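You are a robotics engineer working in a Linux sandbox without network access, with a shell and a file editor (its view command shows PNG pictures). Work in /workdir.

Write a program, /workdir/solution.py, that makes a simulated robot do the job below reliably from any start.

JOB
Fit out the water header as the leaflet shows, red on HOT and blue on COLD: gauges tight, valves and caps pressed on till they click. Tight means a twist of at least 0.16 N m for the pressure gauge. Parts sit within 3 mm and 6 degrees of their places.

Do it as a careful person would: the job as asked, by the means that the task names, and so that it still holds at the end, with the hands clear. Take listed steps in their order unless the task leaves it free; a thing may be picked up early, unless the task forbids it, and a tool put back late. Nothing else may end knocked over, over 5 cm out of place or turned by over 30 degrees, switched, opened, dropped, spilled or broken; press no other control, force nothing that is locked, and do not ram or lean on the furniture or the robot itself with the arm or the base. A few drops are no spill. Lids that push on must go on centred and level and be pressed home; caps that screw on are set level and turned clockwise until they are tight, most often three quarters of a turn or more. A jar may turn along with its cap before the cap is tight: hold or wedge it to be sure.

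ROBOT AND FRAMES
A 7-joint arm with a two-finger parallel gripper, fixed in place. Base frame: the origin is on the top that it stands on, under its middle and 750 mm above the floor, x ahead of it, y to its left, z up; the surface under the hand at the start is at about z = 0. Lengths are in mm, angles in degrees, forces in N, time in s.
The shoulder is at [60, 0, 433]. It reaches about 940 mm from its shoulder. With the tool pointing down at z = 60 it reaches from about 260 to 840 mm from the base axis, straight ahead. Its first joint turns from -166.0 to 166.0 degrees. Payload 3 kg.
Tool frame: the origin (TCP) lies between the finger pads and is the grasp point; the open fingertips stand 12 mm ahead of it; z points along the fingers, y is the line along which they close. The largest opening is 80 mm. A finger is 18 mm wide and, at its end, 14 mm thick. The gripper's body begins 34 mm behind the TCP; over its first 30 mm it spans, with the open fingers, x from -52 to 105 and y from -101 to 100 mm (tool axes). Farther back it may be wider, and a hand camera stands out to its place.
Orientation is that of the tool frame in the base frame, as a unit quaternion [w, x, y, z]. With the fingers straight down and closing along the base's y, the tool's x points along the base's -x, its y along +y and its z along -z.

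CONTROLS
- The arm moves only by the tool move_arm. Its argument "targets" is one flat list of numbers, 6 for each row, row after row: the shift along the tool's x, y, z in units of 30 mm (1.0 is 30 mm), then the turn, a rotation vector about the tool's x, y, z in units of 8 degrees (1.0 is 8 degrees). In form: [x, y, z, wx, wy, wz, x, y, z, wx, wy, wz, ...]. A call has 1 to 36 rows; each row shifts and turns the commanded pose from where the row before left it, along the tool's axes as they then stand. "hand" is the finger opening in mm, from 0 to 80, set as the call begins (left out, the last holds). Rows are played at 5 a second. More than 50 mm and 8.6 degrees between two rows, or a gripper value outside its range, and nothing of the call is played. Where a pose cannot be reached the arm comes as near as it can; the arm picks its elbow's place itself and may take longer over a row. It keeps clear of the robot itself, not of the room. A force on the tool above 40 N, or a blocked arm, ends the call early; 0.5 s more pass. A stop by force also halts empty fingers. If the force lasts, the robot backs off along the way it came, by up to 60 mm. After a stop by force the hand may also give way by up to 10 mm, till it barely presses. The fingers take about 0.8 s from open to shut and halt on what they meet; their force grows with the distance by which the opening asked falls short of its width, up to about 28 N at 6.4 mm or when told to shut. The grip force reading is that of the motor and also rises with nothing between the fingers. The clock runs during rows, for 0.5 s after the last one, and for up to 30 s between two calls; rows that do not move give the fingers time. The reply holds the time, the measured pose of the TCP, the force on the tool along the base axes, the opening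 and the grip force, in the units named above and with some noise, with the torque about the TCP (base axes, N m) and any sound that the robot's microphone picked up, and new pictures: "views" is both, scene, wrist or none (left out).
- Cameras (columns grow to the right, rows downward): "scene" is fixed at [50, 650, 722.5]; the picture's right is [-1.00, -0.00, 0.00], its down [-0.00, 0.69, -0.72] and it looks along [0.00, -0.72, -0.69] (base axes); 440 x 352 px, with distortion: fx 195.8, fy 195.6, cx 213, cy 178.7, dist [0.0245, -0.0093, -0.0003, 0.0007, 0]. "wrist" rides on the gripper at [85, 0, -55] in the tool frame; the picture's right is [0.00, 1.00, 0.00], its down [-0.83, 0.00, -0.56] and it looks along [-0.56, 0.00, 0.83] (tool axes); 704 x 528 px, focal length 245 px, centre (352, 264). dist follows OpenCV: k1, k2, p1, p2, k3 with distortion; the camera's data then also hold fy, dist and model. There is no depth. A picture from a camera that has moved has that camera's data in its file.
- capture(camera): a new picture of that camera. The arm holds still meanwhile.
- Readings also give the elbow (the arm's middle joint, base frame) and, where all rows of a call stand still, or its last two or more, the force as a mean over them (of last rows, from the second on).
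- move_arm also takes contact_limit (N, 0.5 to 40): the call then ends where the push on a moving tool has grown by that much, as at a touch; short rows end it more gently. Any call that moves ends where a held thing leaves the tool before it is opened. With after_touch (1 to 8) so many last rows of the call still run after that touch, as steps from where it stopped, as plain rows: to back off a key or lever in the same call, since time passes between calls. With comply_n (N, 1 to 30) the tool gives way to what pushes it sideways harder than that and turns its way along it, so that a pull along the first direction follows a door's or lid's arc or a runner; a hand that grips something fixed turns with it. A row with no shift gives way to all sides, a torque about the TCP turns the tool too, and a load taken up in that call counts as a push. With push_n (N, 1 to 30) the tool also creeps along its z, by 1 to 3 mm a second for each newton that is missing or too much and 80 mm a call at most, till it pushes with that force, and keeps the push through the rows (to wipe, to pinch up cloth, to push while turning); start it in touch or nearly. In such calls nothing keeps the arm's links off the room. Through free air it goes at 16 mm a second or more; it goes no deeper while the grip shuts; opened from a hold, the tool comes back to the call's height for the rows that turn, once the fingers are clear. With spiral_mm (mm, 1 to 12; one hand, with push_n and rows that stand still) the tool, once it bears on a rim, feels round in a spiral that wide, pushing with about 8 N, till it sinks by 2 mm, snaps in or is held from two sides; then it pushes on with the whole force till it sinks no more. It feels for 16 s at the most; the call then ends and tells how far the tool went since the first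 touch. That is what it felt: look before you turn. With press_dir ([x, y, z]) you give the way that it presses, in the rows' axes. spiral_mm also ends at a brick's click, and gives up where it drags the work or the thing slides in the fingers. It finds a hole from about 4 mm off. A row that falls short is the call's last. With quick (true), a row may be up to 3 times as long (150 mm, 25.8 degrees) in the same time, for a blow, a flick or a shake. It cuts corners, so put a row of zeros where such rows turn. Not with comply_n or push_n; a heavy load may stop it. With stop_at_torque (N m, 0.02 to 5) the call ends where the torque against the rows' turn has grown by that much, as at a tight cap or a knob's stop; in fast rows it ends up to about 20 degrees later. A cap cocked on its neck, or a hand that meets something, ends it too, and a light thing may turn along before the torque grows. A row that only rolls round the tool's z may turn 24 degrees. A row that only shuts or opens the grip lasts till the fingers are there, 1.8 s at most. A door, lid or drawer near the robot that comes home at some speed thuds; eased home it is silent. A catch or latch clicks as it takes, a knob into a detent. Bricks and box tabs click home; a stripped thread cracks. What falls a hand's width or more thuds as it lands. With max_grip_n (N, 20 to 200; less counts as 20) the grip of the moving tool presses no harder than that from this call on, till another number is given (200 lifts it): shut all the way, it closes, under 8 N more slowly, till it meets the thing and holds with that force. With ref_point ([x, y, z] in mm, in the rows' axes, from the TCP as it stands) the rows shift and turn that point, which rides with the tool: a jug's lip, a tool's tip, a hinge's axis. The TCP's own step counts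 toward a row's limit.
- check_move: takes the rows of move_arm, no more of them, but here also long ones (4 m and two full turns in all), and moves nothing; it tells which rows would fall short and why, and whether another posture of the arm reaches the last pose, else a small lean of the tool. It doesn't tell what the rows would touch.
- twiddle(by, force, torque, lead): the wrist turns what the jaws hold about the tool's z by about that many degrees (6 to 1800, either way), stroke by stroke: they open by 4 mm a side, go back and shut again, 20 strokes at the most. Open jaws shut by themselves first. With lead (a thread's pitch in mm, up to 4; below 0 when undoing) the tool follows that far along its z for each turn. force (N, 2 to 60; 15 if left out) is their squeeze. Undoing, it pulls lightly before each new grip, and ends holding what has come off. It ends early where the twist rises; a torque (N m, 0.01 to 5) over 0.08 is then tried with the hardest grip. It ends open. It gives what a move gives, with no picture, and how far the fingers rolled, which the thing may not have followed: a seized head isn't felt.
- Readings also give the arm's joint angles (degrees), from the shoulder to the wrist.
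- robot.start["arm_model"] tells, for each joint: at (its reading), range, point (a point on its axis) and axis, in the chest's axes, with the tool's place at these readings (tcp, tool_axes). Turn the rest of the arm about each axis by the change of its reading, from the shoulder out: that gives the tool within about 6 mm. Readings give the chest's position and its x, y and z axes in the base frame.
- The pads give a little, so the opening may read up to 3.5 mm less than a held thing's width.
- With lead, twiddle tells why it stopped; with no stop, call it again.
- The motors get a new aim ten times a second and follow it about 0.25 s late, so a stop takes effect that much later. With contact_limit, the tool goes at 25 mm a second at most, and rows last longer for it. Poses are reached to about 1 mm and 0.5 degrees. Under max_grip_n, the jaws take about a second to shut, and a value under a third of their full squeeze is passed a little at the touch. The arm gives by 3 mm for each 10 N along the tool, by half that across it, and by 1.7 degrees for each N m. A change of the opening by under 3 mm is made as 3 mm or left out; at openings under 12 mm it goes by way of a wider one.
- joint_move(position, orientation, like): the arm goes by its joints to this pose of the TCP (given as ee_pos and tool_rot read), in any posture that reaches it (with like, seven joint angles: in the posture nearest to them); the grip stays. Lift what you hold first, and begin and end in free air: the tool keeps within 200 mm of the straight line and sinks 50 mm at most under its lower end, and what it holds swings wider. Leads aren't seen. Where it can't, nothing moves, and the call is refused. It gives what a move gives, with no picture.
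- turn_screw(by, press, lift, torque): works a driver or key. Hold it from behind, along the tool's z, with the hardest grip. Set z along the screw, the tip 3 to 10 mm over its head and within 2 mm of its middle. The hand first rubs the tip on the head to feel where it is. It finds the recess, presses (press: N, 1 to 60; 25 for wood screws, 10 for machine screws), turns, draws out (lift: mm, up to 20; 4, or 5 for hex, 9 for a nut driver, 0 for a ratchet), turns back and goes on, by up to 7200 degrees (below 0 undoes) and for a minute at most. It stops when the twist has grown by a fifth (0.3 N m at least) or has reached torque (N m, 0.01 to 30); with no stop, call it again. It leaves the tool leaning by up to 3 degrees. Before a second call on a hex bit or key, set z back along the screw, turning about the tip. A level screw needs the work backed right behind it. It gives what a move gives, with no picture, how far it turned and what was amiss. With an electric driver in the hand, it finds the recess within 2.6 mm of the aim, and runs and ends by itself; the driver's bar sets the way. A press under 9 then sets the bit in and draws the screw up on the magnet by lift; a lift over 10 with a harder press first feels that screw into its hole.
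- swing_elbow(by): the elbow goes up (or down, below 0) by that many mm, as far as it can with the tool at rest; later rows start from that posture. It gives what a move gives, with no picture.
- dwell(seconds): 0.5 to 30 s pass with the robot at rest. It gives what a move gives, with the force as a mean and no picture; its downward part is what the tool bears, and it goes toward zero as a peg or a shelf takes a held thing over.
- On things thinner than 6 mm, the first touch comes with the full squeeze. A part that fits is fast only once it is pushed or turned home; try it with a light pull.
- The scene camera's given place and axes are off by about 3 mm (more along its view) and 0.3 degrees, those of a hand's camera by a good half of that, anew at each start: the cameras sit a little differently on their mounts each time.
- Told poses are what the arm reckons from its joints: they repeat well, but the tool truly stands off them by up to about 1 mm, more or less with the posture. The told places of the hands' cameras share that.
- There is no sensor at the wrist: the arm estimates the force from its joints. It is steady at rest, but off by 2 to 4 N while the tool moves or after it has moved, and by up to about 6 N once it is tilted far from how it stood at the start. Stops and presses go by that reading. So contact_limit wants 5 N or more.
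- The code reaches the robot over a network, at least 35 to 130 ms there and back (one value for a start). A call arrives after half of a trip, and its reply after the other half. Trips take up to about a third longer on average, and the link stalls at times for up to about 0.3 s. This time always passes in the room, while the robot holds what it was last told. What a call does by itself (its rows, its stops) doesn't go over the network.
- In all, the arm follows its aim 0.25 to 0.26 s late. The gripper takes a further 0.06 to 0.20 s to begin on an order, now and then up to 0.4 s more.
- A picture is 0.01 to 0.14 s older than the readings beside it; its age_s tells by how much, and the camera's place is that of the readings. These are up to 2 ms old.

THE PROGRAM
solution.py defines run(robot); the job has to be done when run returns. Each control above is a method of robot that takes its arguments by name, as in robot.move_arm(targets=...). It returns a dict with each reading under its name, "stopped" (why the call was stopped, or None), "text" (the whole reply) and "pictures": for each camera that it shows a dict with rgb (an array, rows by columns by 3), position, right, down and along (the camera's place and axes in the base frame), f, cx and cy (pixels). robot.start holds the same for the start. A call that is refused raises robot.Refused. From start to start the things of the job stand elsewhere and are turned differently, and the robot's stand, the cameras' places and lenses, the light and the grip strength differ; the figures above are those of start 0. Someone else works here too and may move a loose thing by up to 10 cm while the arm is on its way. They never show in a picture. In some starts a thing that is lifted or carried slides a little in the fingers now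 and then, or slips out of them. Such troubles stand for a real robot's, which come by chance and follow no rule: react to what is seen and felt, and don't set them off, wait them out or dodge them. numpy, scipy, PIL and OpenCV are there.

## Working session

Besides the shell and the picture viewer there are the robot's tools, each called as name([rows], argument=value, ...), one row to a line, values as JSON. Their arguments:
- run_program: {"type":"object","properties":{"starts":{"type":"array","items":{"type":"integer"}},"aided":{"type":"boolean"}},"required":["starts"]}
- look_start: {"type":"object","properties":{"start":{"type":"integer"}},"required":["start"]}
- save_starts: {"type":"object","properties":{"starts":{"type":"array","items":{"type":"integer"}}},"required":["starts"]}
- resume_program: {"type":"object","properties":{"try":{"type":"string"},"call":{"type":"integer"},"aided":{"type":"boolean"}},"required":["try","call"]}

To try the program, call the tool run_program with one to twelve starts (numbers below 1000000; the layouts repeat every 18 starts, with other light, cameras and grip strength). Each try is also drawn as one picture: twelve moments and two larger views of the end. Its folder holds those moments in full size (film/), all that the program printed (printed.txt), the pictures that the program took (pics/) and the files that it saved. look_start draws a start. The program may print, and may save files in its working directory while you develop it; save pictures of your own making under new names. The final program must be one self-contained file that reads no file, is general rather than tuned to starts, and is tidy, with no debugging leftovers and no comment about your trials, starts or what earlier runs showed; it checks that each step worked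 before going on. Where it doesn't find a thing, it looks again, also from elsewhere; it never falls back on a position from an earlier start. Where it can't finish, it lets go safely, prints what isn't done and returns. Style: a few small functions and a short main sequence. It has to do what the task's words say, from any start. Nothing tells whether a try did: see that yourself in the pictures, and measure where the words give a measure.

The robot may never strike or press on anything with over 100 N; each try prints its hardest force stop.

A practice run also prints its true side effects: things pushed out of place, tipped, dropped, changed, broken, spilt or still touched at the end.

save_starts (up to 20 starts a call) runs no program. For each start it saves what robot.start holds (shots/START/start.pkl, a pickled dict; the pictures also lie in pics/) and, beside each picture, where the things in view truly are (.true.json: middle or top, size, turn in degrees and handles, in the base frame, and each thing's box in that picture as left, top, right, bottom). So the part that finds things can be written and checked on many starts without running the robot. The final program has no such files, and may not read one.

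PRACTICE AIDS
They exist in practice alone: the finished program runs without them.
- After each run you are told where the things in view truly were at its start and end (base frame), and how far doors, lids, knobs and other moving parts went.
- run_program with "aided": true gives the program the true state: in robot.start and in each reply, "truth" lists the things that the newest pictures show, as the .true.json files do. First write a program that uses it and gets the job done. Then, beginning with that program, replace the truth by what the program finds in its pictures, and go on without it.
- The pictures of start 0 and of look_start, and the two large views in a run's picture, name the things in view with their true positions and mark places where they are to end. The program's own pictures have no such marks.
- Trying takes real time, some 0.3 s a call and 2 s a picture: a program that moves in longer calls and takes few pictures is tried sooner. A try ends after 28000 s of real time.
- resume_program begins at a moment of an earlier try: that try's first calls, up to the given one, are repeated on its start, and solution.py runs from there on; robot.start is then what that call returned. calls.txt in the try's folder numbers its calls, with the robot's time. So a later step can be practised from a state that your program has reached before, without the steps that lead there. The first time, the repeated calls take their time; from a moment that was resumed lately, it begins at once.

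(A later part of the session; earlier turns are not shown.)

```bash
cd /workdir; wc -l src/*; cat build.sh; cat src/a_base.py src/b_shapes.py src/c_models.py
```

```text
   85 src/a_base.py
  110 src/b_shapes.py
   97 src/c_models.py
  298 src/d_vision.py
  318 src/e_scene.py
  182 src/f_arm.py
  292 src/g_plan.py
  458 src/h_job.py
 1840 total
#!/bin/bash
cd /workdir
if [ "$1" = final ]; then cat src/*.py | grep -v '#DBG' > solution.py; else cat src/*.py dev/dbg.py "$@" > solution.py; fi
python3 -m py_compile solution.py && wc -l solution.py
"""Fit out the water header: gauges, valves, pipe stubs and test caps, in the leaflet's order.

Lengths are mm, angles degrees. Poses are 4x4 matrices in the base frame. A part's own z runs
from its foot to its top; a valve's lever points along its own x.
"""
import contextlib
import copy
import functools
import itertools

import cv2
import numpy as np
from scipy.spatial import cKDTree
from scipy.spatial.transform import Rotation

X, Y, Z = np.eye(3)


# ---------------------------------------------------------------- geometry

def pose(at=(0, 0, 0), turn=(0, 0, 0)):
    """The pose at a point, turned by a rotation vector."""
    T = np.eye(4)
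    T[:3, :3] = cv2.Rodrigues(np.radians(np.asarray(turn, float)))[0]
    T[:3, 3] = at
    return T


def inverse(T):
    out = np.eye(4)
    out[:3, :3] = T[:3, :3].T
    out[:3, 3] = -T[:3, 3] @ T[:3, :3]
    return out


def apply(T, points):
    return np.asarray(points, float) @ T[:3, :3].T + T[:3, 3]


def shifted(T, by):
    return pose(by) @ T


def unit(v):
    return v / np.maximum(np.linalg.norm(v, axis=-1, keepdims=True), 1e-9)


def heading(v):
    return np.degrees(np.arctan2(v[1], v[0]))


def towards(angle):
    return np.array([np.cos(np.radians(angle)), np.sin(np.radians(angle)), 0.0])


def angle_between(a, b):
    return np.degrees(np.arccos(np.clip(unit(a) @ unit(b), -1, 1)))


def turn_between(A, B):
    """The rotation vector, in A's axes, that turns A into B."""
    return Rotation.from_matrix(A[:3, :3].T @ B[:3, :3]).as_rotvec(degrees=True)


def alike(A, B, shift, turn):
    return np.linalg.norm((A - B)[:3, 3]) < shift and np.linalg.norm(turn_between(A, B)) < turn


def spaced(path, step, turn=8.0):
    """The path with poses put in, so that none is more than a step or a turn from the one before."""
    out = [path[0]]
    for A, B in zip(path, path[1:]):
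        shift, swing = B[:3, 3] - A[:3, 3], turn_between(A, B)
        n = int(max(np.linalg.norm(shift) / step, np.linalg.norm(swing) / turn)) + 1
        out += [shifted(A @ pose(turn=swing * t), shift * t) for t in np.arange(1, n + 1) / n]
    return out


def wrapped(angle):
    return (angle + 180) % 360 - 180


def hand_pose(at, yaw, pitch=0.0, roll=0.0):
    """Fingers down, the camera looking towards yaw; pitch swings the fingers that way."""
    return pose(at, Z * yaw) @ pose(turn=X * roll) @ pose(turn=Y * (180 - pitch))


# ---------------------------------------------------------------- shapes

PAINTS = RED, BLUE, BRASS, COPPER, WOOD, BLACK, WHITE = range(7)
NOTHING = -1


class Piece:
    """A convex solid of one paint between two polygons."""

    def __init__(self, paint, foot, top):
        self.paint, n = paint, len(foot)
        self.corners = np.vstack([foot, top])
        self.middle = self.corners.mean(0)
        self.radius = np.linalg.norm(self.corners - self.middle, axis=1).max()
        after = np.roll(np.arange(n), -1)
        end = unit(np.cross(top[1] - top[0], top[2] - top[1]))
        self.normals = np.vstack([unit(np.cross(foot[after] - foot, top - foot)), -end, end])
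        self.offsets = (self.normals * np.vstack([foot, foot[:1], top[:1]])).sum(1)
        self.edges = [edge for i, j in enumerate(after) for edge in
                      ((foot[i], foot[j], i, n), (top[i], top[j], i, n + 1), (foot[j], top[j], i, j))]
        self.faces = [(foot[i], foot[j], top[j], top[i]) for i, j in enumerate(after)]
        for ring in (foot, top):
            self.faces += [(ring[i], ring[j], ring.mean(0), ring.mean(0)) for i, j in enumerate(after)]
        self.face_normals = self.normals[np.r_[0:n, [n] * n, [n + 1] * n]]

    def contains(self, points):
        return (points @ self.normals.T < self.offsets).all(-1)


def drum(paint, z0, z1, r0, r1=None, at=np.eye(4), sides=24):
    angles = np.arange(sides) * 2 * np.pi / sides
    ring = np.c_[np.cos(angles), np.sin(angles), 0 * angles] * (1 + (np.pi / sides) ** 2 / 6)
    return Piece(paint, apply(at, ring * r0 + Z * z0), apply(at, ring * (r1 or r0) + Z * z1))


def block(paint, xs, ys, zs):
    ring = np.array([[xs[i], ys[j], 0.0] for i, j in ((0, 0), (1, 0), (1, 1), (0, 1))])
    return Piece(paint, ring + Z * zs[0], ring + Z * zs[1])


def taper(foot, top, at=np.eye(4)):
    """A solid between two level rectangles, each given as (xs, ys, z)."""
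    return Piece(WHITE, *(apply(at, block(WHITE, xs, ys, (z, z + 1)).corners[:4]) for xs, ys, z in (foot, top)))


class Shape:
    """Pieces joined into one thing, with points spread along its edges and over its skin.
    Its creases are rings (z, radius) that show from close by, though the paint does not change there."""

    def __init__(self, pieces, edge_step=1.5, skin_step=4.0, dots=110, creases=()):
        self.pieces = pieces
        self.creases = np.array([np.r_[towards(a) * r + Z * z, towards(a + 90)]
                                 for z, r in creases for a in range(0, 360, 8)]).reshape(-1, 6)
        edges, skin = [], []
        for piece in pieces:
            for a, b, i, j in piece.edges:
                n = max(1, round(np.linalg.norm(b - a) / edge_step))
                edges += [np.r_[a + (b - a) * t, unit(b - a), piece.normals[i], piece.normals[j],
                                piece.middle, piece.paint] for t in (np.arange(n) + 0.5) / n]
            for (a, b, c, d), normal in zip(piece.faces, piece.face_normals):
                area = np.linalg.norm(np.cross(c - a, d - b)) / 2
                m, n = (max(1, round(np.linalg.norm(side) / skin_step)) for side in (b - a, d - a))
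                for s, t in itertools.product((np.arange(m) + 0.5) / m, (np.arange(n) + 0.5) / n):
                    point = (a + (b - a) * s) * (1 - t) + (d + (c - d) * s) * t
                    share = area / (m * n) * (2 * (1 - t) if (c == d).all() else 1)
                    skin.append(np.r_[point, normal, share, piece.paint])
        self.edges, skin = np.array(edges), np.array(skin)
        self.skin = skin[~self.contains(skin[:, :3] + 0.3 * skin[:, 3:6])]
        sharp = (self.edges[:, 6:9] * self.edges[:, 9:12]).sum(1) < 0.6
        self.points = np.vstack([self.skin[:, :3], self.edges[sharp, :3][::2]])
        area = np.cumsum(self.skin[:, 6])
        self.dots = self.skin[np.searchsorted(area, (np.arange(dots) + 0.5) / dots * area[-1])]
        self.dots[:, 6] = area[-1] / dots

    def contains(self, points):
        return np.any([piece.contains(points) for piece in self.pieces], axis=0)

    def cast(self, eye, points):
        """Paint first met by the rays from eye through points, and where (1 at the point)."""
        rays = points - eye
        paint, reach = np.full(len(rays), NOTHING), np.full(len(rays), np.inf)
        for p in self.pieces:
            near = np.linalg.norm(np.cross(unit(rays), p.middle - eye), axis=1) < p.radius
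            near = np.flatnonzero(near)
            slope = rays[near] @ p.normals.T + 1e-12
            t = (p.offsets - p.normals @ eye) / slope
            enter, leave = np.where(slope < 0, t, 0).max(1), np.where(slope > 0, t, np.inf).min(1)
            hit = (enter < leave) & (enter < reach[near])
            paint[near[hit]], reach[near[hit]] = p.paint, enter[hit]
        return paint, reach

    def outline(self, eye, focal):
        """Seen borders between paints: points, outward directions, inner and outer paints."""
        sight = self.edges[:, :3] - eye
        e = self.edges[(sight * self.edges[:, 6:9]).sum(1) * (sight * self.edges[:, 9:12]).sum(1) < 0]
        points, paint = e[:, :3], e[:, 15].astype(int)
        out = unit(np.cross(e[:, 3:6], points - eye))
        out *= np.sign((out * (points - e[:, 12:15])).sum(1, keepdims=True))
        far = np.linalg.norm(points - eye, axis=1)
        pixel = out * far[:, None] / focal
        _, reach = self.cast(eye, points + 0.1 * pixel)
        inner, outer = self.cast(eye, points - pixel)[0], self.cast(eye, points + 1.5 * pixel)[0]
        seen = (inner == paint) & (outer != paint) & ((1 - reach) * far < 1.0)
        sight = self.creases[:, :3] - eye
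        own, reach = self.cast(eye, self.creases[:, :3])
        shows = (abs(1 - reach) * far.mean() < 0.6) & (far.mean() < 0.9 * focal)
        creases = self.creases[:, :3], unit(np.cross(self.creases[:, 3:], sight)), own, own
        return [np.concatenate([a[seen], b[shows]]) for a, b in zip((points, out, paint, outer), creases)]


# ---------------------------------------------------------------- the things of the job

# The header's frame: origin between the middle spigots, x towards the gauges, y towards HOT.
SPIGOT_TOP, NIPPLE_TOP, NIPPLE_X, SPIGOT_XS = 72.5, 68.0, 165.0, (-75.0, 0.0, 75.0)
ROW_Y = {RED: 42.0, BLUE: -42.0}
BOARD = block(WOOD, (-139.7, 239.3), (-84.7, 84.7), (0, 18.1))
BENCH_X, BENCH_Y = (-545, 645), (-545, 150)


def header_shape():
    pieces = [BOARD]
    for paint, y in ROW_Y.items():
        along, nipple = pose((0, y, 36.2), Y * 90), pose((NIPPLE_X, y, 0))
        pieces += [drum(COPPER, *size, at=along)
                   for size in ((-121, 216, 13.1), (-121.1, -109.2, 14.6), (204.1, 216.1, 14.6))]
        pieces += [block(paint, xs, (y - 16.8, y + 16.8), (18, 50.7)) for xs in ((-45.2, -30.8), (96.8, 139.3))]
        pieces += [drum(BRASS, 42, 56.5, 11.4, at=nipple), drum(BRASS, 56.5, NIPPLE_TOP, 5.8, at=nipple)]
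        for spigot in (pose((x, y, 0)) for x in SPIGOT_XS):
            pieces += [drum(COPPER, 42, 56.5, 11.4, at=spigot), drum(COPPER, 56.5, SPIGOT_TOP, 7.7, at=spigot)]
    return Shape(pieces, 3, 6, 600)


HEADER = header_shape()
LEAFLET_X = -165
LEAFLET = Shape([taper(((-290, 280), (0, 30), 0), ((-290, 280), (150, 180), 260))], 3, 10)
# The hand comes down from above, so what overhangs counts as solid all the way down.
BACK_SIGN = Shape([block(WHITE, (138, 568), (134, 200), (0, 5)), block(WHITE, (136, 568), (176, 330), (0, 260))]
                  + [taper(((x - 7, x + 7), (138, 180), 0), ((x - 7, x + 7), (176, 180), 95)) for x in (225, 479)], 3, 12)
SACK_TRUCK = Shape([block(BLACK, (-730, -665), (-260, -30), (0, 425))], 3, 12)
MAST = np.array([-150.0, 180.0, 0.0])
ROBOT_STAND = Shape([block(BLACK, (-204, 151), (-134, 219), (0, 104)), drum(WHITE, 100, 330, 75, at=pose(X * 60), sides=16),
                     drum(WHITE, 100, 850, 28, at=pose(MAST), sides=12)], 3, 10)


class Kind:
    """A sort of thing: its shape, the ways it rests (tilt, roll), its width between the pads,
    where along it they may hold it, and the tilt from which it still comes to stand."""

    def __init__(self, name, paint, pieces, stances, width=0.0, holds=(), sway=0.0, creases=()):
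        self.name, self.paint, self.stances, self.width, self.holds = name, paint, stances, width, holds
        self.shape, self.sway = Shape(pieces, creases=creases), sway
        self.corners = np.vstack([piece.corners for piece in pieces])
        self.length = self.corners[:, 2].max()
        self.middle = Z * self.length / 2


def valve(name, paint):
    profile = ((8.4, 12.7), (15.5, 12.7), (21.4, 13.65), (32.7, 13.65), (38.7, 12.7), (52.1, 12.7))
    pieces = [drum(paint, z0, z1, r0, r1) for (z0, r0), (z1, r1) in zip(profile, profile[1:])]
    pieces += [drum(BRASS, 0, 1, 12.7, 13.7), drum(BRASS, 1, 8.4, 13.7), drum(BLACK, 52.1, 57, 11.85),
               drum(paint, 12, 18, 4, at=pose(Z * 28, Y * 90), sides=12),
               block(paint, (17.5, 24.3), (-3.1, 3.1), (14.9, 41.5))]
    return Kind(name, paint, pieces, ((90, 65), (90, -65), (0, 0), (180, 0)), 25, (48.5, 50, 51.5, 5), 10,
                ((0, 9.6), (57, 9.8)))


def stub(name, paint):
    return Kind(name, paint, [drum(paint, 0, 80, 7.85)], ((0, 0), (90, 0)), 16, (69, 40, 11), 6,
                ((0, 5.7), (20.7, 7.85), (24.2, 7.85), (80, 5.7)))


VALVES = {RED: valve("red valve", RED), BLUE: valve("blue valve", BLUE)}
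STUBS = {RED: stub("red stub", RED), BLUE: stub("blue stub", BLUE)}
CAP = Kind("cap", BRASS, [drum(BRASS, -0.05, 0.5, 9.7), drum(BLACK, 0, 5.1, 12), drum(BRASS, 5.1, 24.2, 12.9),
                          drum(BRASS, 24.2, 27.2, 12.9, 10)],
           ((0, 0), (90, 0), (180, 0)), 26, (16.5, 11), 20, ((17.6, 12.9), (24.2, 12.9), (27.2, 10)))
GAUGE = Kind("gauge", WHITE, [drum(BRASS, 0, 17.3, 12), drum(BLACK, 17.3, 19.3, 21.5, 24.5), drum(BLACK, 19.3, 37.8, 24.55),
                              drum(BLACK, 37.8, 38.7, 24.55, 22.8), drum(WHITE, 38.3, 38.8, 22.1)],
             ((0, 0), (57, 0), (90, 0), (180, 0)), 50, (28.3,), 17)
RACK = Kind("rack", WOOD, [block(WOOD, (-75, 75), (-25, 25), (0, 24))], ((0, 0),), 50)
HOLES = ((-50, 0, 5), (0, 0, 5), (50, 0, 5))
KIT = {VALVES[RED]: 3, VALVES[BLUE]: 3, CAP: 6, GAUGE: 2, RACK: 2, STUBS[RED]: 3, STUBS[BLUE]: 3}
VALVE_SEAT, STUB_SEAT, CAP_SEAT, GAUGE_SEAT = 56.5, 94.5, 155.5, 56.0


class Step:
    """A part, its seat on the header, the height of the mouth that leads to the seat, and the height
    under which the part's foot is surely past the rim. A stub's step knows that of its cap."""

    def __init__(self, kind, seat, mouth, place, cap=None):
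        self.kind, self.seat, self.mouth, self.cap, self.name = kind, seat, mouth, cap, f"{kind.name} on {place}"
        self.entered = mouth - (1.2 if kind in VALVES.values() else 0.4 * (mouth - seat[2, 3]))


def steps(header):
    """The steps in the leaflet's order."""
    sides = {RED: "HOT", BLUE: "COLD"}
    gauges = [Step(GAUGE, header @ pose((NIPPLE_X, y, GAUGE_SEAT)), NIPPLE_TOP, sides[p]) for p, y in ROW_Y.items()]
    valves, stubs, caps = [], [], []
    for paint, (n, x) in itertools.product(ROW_Y, enumerate(SPIGOT_XS, 1)):
        at, place = header @ pose((x, ROW_Y[paint], 0)), f"{sides[paint]} outlet {n}"
        valves.append(Step(VALVES[paint], at @ pose(Z * VALVE_SEAT, -Z * 90), SPIGOT_TOP, place))
        caps.append(Step(CAP, at @ pose(Z * CAP_SEAT), STUB_SEAT + STUBS[paint].length, place))
        stubs.append(Step(STUBS[paint], at @ pose(Z * STUB_SEAT), VALVE_SEAT + VALVES[paint].length, place, caps[-1]))
    return gauges + valves + stubs + caps
```

```bash
cd /workdir; cat src/d_vision.py
```

```text
# ---------------------------------------------------------------- seeing

CAMERA_IN_TOOL = pose((85, 0, -55)) @ pose(turn=-Y * 34.22) @ pose(turn=Z * 90)
PAD_Z = 3.7


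def ramp(value, zero, one):
    return np.clip((value - zero) / (one - zero), 0, 1)


def grey_of(pictures):
    """The colour that grey things have in these pictures."""
    colours = np.vstack([p["rgb"][::6, ::6].reshape(-1, 3) for p in pictures]) + 0.5
    colours = colours[(colours.min(1) > 0.65 * colours.max(1)) & (abs(colours.max(1) - 140) < 105)]
    return np.median(colours / colours.mean(1, keepdims=True), 0)


def paint_maps(rgb):
    """How much each pixel looks like each paint, from 0 to 1."""
    hue, sat, val = cv2.split(cv2.cvtColor(cv2.GaussianBlur(rgb, (0, 0), 0.7), cv2.COLOR_RGB2HSV))
    hue = (hue + 60) % 360 - 60
    lit = ramp(val, 0.04, 0.10)
    around = cv2.resize(cv2.medianBlur((val[::4, ::4] * 255).astype(np.uint8), 41), val.shape[::-1]) / 255

    def band(low, high, soft):
        return ramp(hue, low - soft, low + soft) * ramp(hue, high + soft, high - soft) * lit

    red = band(-25, 11, 3) * ramp(sat, 0.22, 0.5)
    blue = band(200, 245, 10) * ramp(sat, 0.18, 0.42)
    brass = np.maximum(band(31, 65, 3) * ramp(sat, 0.42, 0.58), band(44, 68, 3) * ramp(sat, 0.15, 0.25) * ramp(val, 0.6, 0.8))
    copper = band(11, 28, 3) * ramp(sat, 0.4, 0.52)
    wood = band(24, 44, 3) * ramp(sat, 0.11, 0.19) * ramp(sat, 0.62, 0.5)
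    black = ramp(val / (around + 0.01), 0.8, 0.5) * np.maximum(ramp(sat, 0.4, 0.25), ramp(val, 0.16, 0.1))
    white = ramp(val / (around + 0.01), 0.9, 1.25) * ramp(sat, 0.2, 0.1)
    return np.float32([red, blue, brass, copper, wood, black, white])


def finger_pieces(gap):
    """The pads and the fingers, in the tool frame."""
    def level(side, x, y0, y1, z):
        y0, y1 = sorted((side * (gap / 2 + y0), side * (gap / 2 + y1)))
        return np.array([[-x, y0, z], [x, y0, z], [x, y1, z], [-x, y1, z]], float)

    pieces = []
    for side in (-1, 1):
        pieces += [Piece(BLACK, level(side, 9, 0, 8, -5), level(side, 9, 0, 8, 12)),
                   Piece(WHITE, level(side, 9, 8, 14, -5), level(side, 9, 8, 14, 12)),
                   Piece(WHITE, level(side, 10.5, 16, 26.5, -25), level(side, 9, 7, 15, -5)),
                   Piece(WHITE, level(side, 10.5, 9, 26.5, -36), level(side, 10.5, 9, 26.5, -25))]
    return pieces


class View:
    """One picture of the hand's camera; mount is that camera's offset from its told place."""

    def __init__(self, picture, gap, grey, mount=np.eye(4)):
        self.rgb = np.minimum(picture["rgb"] / (255 * grey), 1).astype(np.float32)
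        self.focal, self.centre = picture["f"], np.array([picture["cx"], picture["cy"]]) - 0.5
        self.told = pose(picture["position"])
        self.told[:3, :3] = Rotation.from_matrix(
            np.c_[picture["right"], picture["down"], picture["along"]]).as_matrix()
        self.tool, self.gap = self.told @ inverse(CAMERA_IN_TOOL), gap
        self.paints = paint_maps(self.rgb)
        self.set_mount(mount)

    def set_mount(self, mount):
        """clear is where the hand does not hide the room; open is what no known thing explains."""
        self.camera = self.told @ mount
        hand = np.zeros(self.rgb.shape[:2], np.uint8)
        for piece in finger_pieces(self.gap) + [block(WHITE, (-24, 24), (-101, 101), (-64, -34))]:
            cv2.fillConvexPoly(hand, self.hull(piece, self.tool), 1, shift=3)
        hand[[0, -1]] = hand[:, [0, -1]] = 1
        self.clear = 1 - cv2.dilate(hand, np.ones((5, 5))).astype(np.float32)
        self.open = self.clear.copy()

    def hide(self, shape, T):
        """Take out the pixels of a thing that stands in front of what is sought."""
        mask = np.zeros(self.rgb.shape[:2], np.uint8)
        for piece in shape.pieces:
            cv2.fillConvexPoly(mask, self.hull(piece, T), 1, shift=3)
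        free = 1 - cv2.dilate(mask, np.ones((9, 9)))
        self.clear, self.open = self.clear * free, self.open * free

    def colourless(self):
        """This view with all that is red or blue closed, since it may stand in front of what is sought."""
        view = copy.copy(self)
        view.open = self.open * (cv2.dilate(self.paints[RED] + self.paints[BLUE], np.ones((3, 3))) < 0.3)
        return view

    def hull(self, piece, T):
        """The piece's outline in eighths of a pixel."""
        corners = np.clip(self.project(apply(T, piece.corners)), -3000, 3000)
        return cv2.convexHull(np.round(8 * corners).astype(np.int32))[:, 0]

    def window(self, hulls):
        corners = np.vstack(hulls) // 8
        low, high = (np.clip(c, 0, self.rgb.shape[1::-1]) for c in (corners.min(0) - 7, corners.max(0) + 8))
        return low.astype(np.int32), np.s_[low[1]:high[1], low[0]:high[0]]

    def explain(self, shape, T):
        """Close the pixels that show this thing."""
        for piece in shape.pieces:
            hull = self.hull(piece, T)
            low, window = self.window([hull])
            mask = np.zeros(self.open[window].shape, np.uint8)
            if mask.size:
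                cv2.fillConvexPoly(mask, hull - 8 * low, 1, shift=3)
                mask = cv2.dilate(mask, np.ones((5, 5))) & (self.paints[piece.paint][window] > 0.3)
                self.open[window] *= 1 - cv2.dilate(mask, np.ones((3, 3)))

    def cover(self, kind, T):
        """Pixels that show the thing's paints, open pixels that should, all of its pixels, and spill."""
        eye = apply(inverse(T), self.camera[:3, 3])
        pieces = sorted(kind.shape.pieces, key=lambda p: -np.linalg.norm(p.middle - eye))
        hulls = [self.hull(piece, T) for piece in pieces]
        low, window = self.window(hulls)
        free = self.open[window]
        if not free.size or apply(inverse(self.camera) @ T, kind.corners)[:, 2].min() < 10:
            return np.zeros(4)
        label = np.zeros(free.shape, np.uint8)
        for piece, hull in zip(pieces, hulls):
            cv2.fillConvexPoly(label, hull - 8 * low, piece.paint + 1, shift=3)
        paints, inside = self.paints[(slice(None),) + window], np.minimum(label, 1)
        shown = sum((paints[p] * free)[label == p + 1].sum() for p in {piece.paint for piece in pieces})
        rim = cv2.dilate(inside, np.ones((9, 9))) - cv2.dilate(inside, np.ones((3, 3)))
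        due, whole = (free * inside).sum(), cv2.contourArea(cv2.convexHull(np.vstack(hulls))) / 64
        return np.array([shown, due, whole, due * (paints[kind.paint] * free * rim).sum() / (rim.sum() + 1)])

    def project(self, points):
        p = apply(inverse(self.camera), points)
        return self.centre + self.focal * p[..., :2] / np.maximum(p[..., 2:], 1.0)

    def on_level(self, pixels, z):
        """Where the rays through pixels come down to a height."""
        pixels = (np.asarray(pixels, float) - self.centre) / self.focal
        rays = pixels @ self.camera[:3, :2].T + self.camera[:3, 2]
        return self.camera[:3, 3] + rays * (z - self.camera[2, 3]) / np.minimum(rays[..., 2:], -1e-3)


def sample(image, pixels):
    """The image's values at pixels (rows by columns by 2); zero outside."""
    return cv2.remap(image, np.clip(pixels, -9, 9999).astype(np.float32), None, cv2.INTER_LINEAR)


def sample_paints(view, paints, pixels):
    out = np.zeros(pixels.shape[:2], np.float32)
    for paint in set(paints) - {NOTHING}:
        out[paints == paint] = sample(view.paints[paint], pixels[paints == paint])
    return out


def find_borders(view, shape, T, reach):
    """Seek the shape's borders within reach pixels of where pose T puts them."""
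    points, out, inner, outer = shape.outline(apply(inverse(T), view.camera[:3, 3]), view.focal)
    pixels = view.project(apply(T, points))
    seen = sample(view.clear, pixels[None])[0] > 0.99
    points, out, inner, outer, pixels = (a[seen] for a in (points, out, inner, outer, pixels))
    if not len(points):
        return points, pixels, pixels, np.zeros(0)
    normal = unit(view.project(apply(T, points + 0.1 * out)) - pixels)
    along = np.cross(out, points - apply(inverse(T), view.camera[:3, 3]))
    along = unit(view.project(apply(T, points + 0.1 * unit(along))) - pixels)
    normal = unit(normal - along * (normal * along).sum(1, keepdims=True))
    steps = np.arange(-2 * reach - 6, 2 * reach + 7) / 2
    line = pixels[:, None] + normal[:, None] * steps[None, :, None]
    colour = sum(sample(view.rgb, line + along[:, None] * k) for k in (-1, 0, 1)) / 3
    change = np.zeros(line.shape[:2])
    change[:, 1:-1] = np.linalg.norm(colour[:, 2:] - colour[:, :-2], axis=2)
    own, other = sample_paints(view, inner, line), sample_paints(view, outer, line)
    likely = np.roll(own, 4, 1) * (1 - np.roll(own, -4, 1))
    likely *= np.where(outer[:, None] == NOTHING, 1, 0.3 + 0.7 * np.roll(other, -4, 1))
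    likely[inner == outer] = 0.7
    score = change * likely * np.exp(-0.5 * (steps / reach) ** 2) * (abs(steps) <= reach)
    rows, best = np.arange(len(points))[:, None], score.argmax(1)[:, None]
    near = np.clip(best + np.arange(-2, 3), 0, len(steps) - 1)
    near = np.clip(near[rows, change[rows, near].argmax(1)[:, None]] + np.arange(-3, 4), 0, len(steps) - 1)
    peak = np.maximum(change[rows, near] - 0.5 * change[rows, near].max(1, keepdims=True), 0) + 1e-9
    found = pixels + normal * ((peak * steps[near]).sum(1) / peak.sum(1))[:, None]
    return points, found, normal, ramp(score.max(1), 0.008, 0.04)


def nudged(T, frame, step):
    """T after a shift and a turn (six numbers) in the axes and about the origin of frame."""
    return frame @ pose(step[:3], step[3:]) @ inverse(frame) @ T


def misfit(view, borders, T):
    """Pixels by which the shape at T misses the borders found, weighted."""
    points, found, normal, weight = borders
    return np.sqrt(weight) * ((view.project(apply(T, points)) - found) * normal).sum(1)


def agreement(view, shape, T):
    """The share of the shape's outline that the view shows within a pixel of where T puts it."""
    points, found, normal, weight = find_borders(view, shape, T, 4)
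    return weight[abs(misfit(view, (points, found, normal, 1), T)) < 1].sum() / (len(points) + 10)


def adjust(views, shape, placed, slack, reaches):
    """The step, of about slack at most, with which placed(view, step) lays the shape on its borders."""
    step, slack = np.zeros(len(slack)), np.array(slack, float)
    for reach in reaches:
        borders = [find_borders(view, shape, placed(view, step * slack), reach) for view in views]

        def misses(s):
            return np.concatenate([misfit(v, b, placed(v, s * slack)) for v, b in zip(views, borders)])

        for _ in range(3):
            miss = misses(step)
            slope = np.array([misses(step + 1e-3 * e) - miss for e in np.eye(len(step))]) / 1e-3
            trusted = slope / (1 + (4 * miss / reach) ** 2)
            step -= np.linalg.solve(trusted @ slope.T + np.eye(len(step)), trusted @ miss + step)
    return step * slack


def fit(views, shape, guess, frame, slack, reaches=(8, 4, 2, 2)):
    """The pose near guess that the views show; slack is given in frame's axes."""
    return nudged(guess, frame, adjust(views, shape, lambda _, s: nudged(guess, frame, s), slack, reaches))


def calibrate(views, header):
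    """The header's pose and the camera's mount, from views in which the camera sits as told."""
    def level(s):
        return header @ pose((s[0], s[1], 0), Z * s[2])

    def placed(view, s):
        return view.camera @ inverse(view.told @ pose(s[3:6], s[6:])) @ level(s)

    step = adjust(views, HEADER, placed, (5, 5, 1, 1, 1, 1.5, 0.1, 0.1, 0.1), (8, 5, 3, 2, 2))
    return level(step), pose(step[3:6], step[6:])


def match(views, shape, poses):
    """A quick test of many poses: the open pixels that show the shape's paints, and those that should."""
    dots, poses = shape.dots, np.array(poses)
    points = (poses[:, :3, :3] @ dots[:, :3].T + poses[:, :3, 3:]).transpose(2, 0, 1)
    normals = (poses[:, :3, :3] @ dots[:, 3:6].T).transpose(2, 0, 1)
    shown, due = np.zeros(len(poses)), np.zeros(len(poses))
    for view in views:
        back = view.camera[:3, 3] - points
        depth = np.maximum(-back @ view.camera[:3, 2], 1)
        pixels = view.project(points)
        area = dots[0, 6] * np.maximum(np.einsum("ijk,ijk->ij", normals, back), 0) * view.focal ** 2 / depth ** 3
        area *= sample(view.open, pixels) * (depth > 20)
        shown += (area * sample_paints(view, dots[:, 7].astype(int), pixels)).sum(0)
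        due += area.sum(0)
    return shown, due


def spots(view, paint, z, least):
    """Middles, at height z, of the patches of a paint that cover at least so many square mm."""
    mask = (view.paints[paint] * view.clear > 0.5).astype(np.uint8)
    _, _, stats, middles = cv2.connectedComponentsWithStats(cv2.morphologyEx(mask, cv2.MORPH_OPEN, np.ones((2, 2))))
    places = view.on_level(middles[1:], z)
    depth = (places - view.camera[:3, 3]) @ view.camera[:3, 2]
    area = stats[1:, cv2.CC_STAT_AREA] * (depth / view.focal) ** 2
    return places[(area > least) & (area < 12000) & (np.linalg.norm(places, axis=1) < 1000)]


def level_frame(T):
    return pose(T[:3, 3])


def find_header(views):
    """The header's pose from a red and a blue clamp side by side, or None."""
    guesses = []
    for view in views:
        for red, blue in itertools.product(spots(view, RED, 48, 250), spots(view, BLUE, 48, 250)):
            if 60 < np.linalg.norm(red - blue) < 110:
                across = pose((red + blue) / 2 * [1, 1, 0], Z * (heading(red - blue) - 90))
                guesses += [across @ pose(turn=Z * turn) @ pose(-X * x)
                            for x in (117.5, -37.5) for turn in (-8, -4, 0, 4, 8)]
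    if not guesses:
        return None
    shown, due = match(views, HEADER, guesses)
    best = guesses[np.argmax(shown - 0.4 * due)]
    best = fit(views, HEADER, best, level_frame(best), (20, 20, 1, 0.01, 0.01, 5), (10, 6, 3, 2))
    shown, due = match(views, HEADER, [best])
    print("   header", shown, due, best[:3, 3])  #DBG
    return pose(best[:3, 3] * [1, 1, 0], Z * heading(best[:, 0])) if shown[0] > 0.4 * due[0] > 1000 else None


def find_leaflet(views, header):
    """The pose of the leaflet's foot, from the step in brightness along its lower edge."""
    strip = np.dstack(np.meshgrid(np.arange(-130, 131, 6.0), np.arange(-45, 45.0), 0))
    best, found = 0.3, header @ pose((LEAFLET_X, 105, 0))
    for turn in np.arange(-9, 9.1, 0.5):
        T, steps = header @ pose((LEAFLET_X, 140, 0), Z * turn), np.zeros(len(strip))
        for view in views:
            pixels = view.project(apply(T, strip))
            if sample(view.clear, pixels).min() > 0.9:
                light = np.log(sample(view.rgb, pixels).mean(2) + 0.02)
                steps += np.percentile(cv2.filter2D(light, -1, np.sign(np.arange(-5, 6))[:, None] / 5), 30, axis=1)
        if steps.max() > best:
            best, found = steps.max(), T @ pose(Y * (strip[steps.argmax(), 0, 1] - 7.5))
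    return found
```

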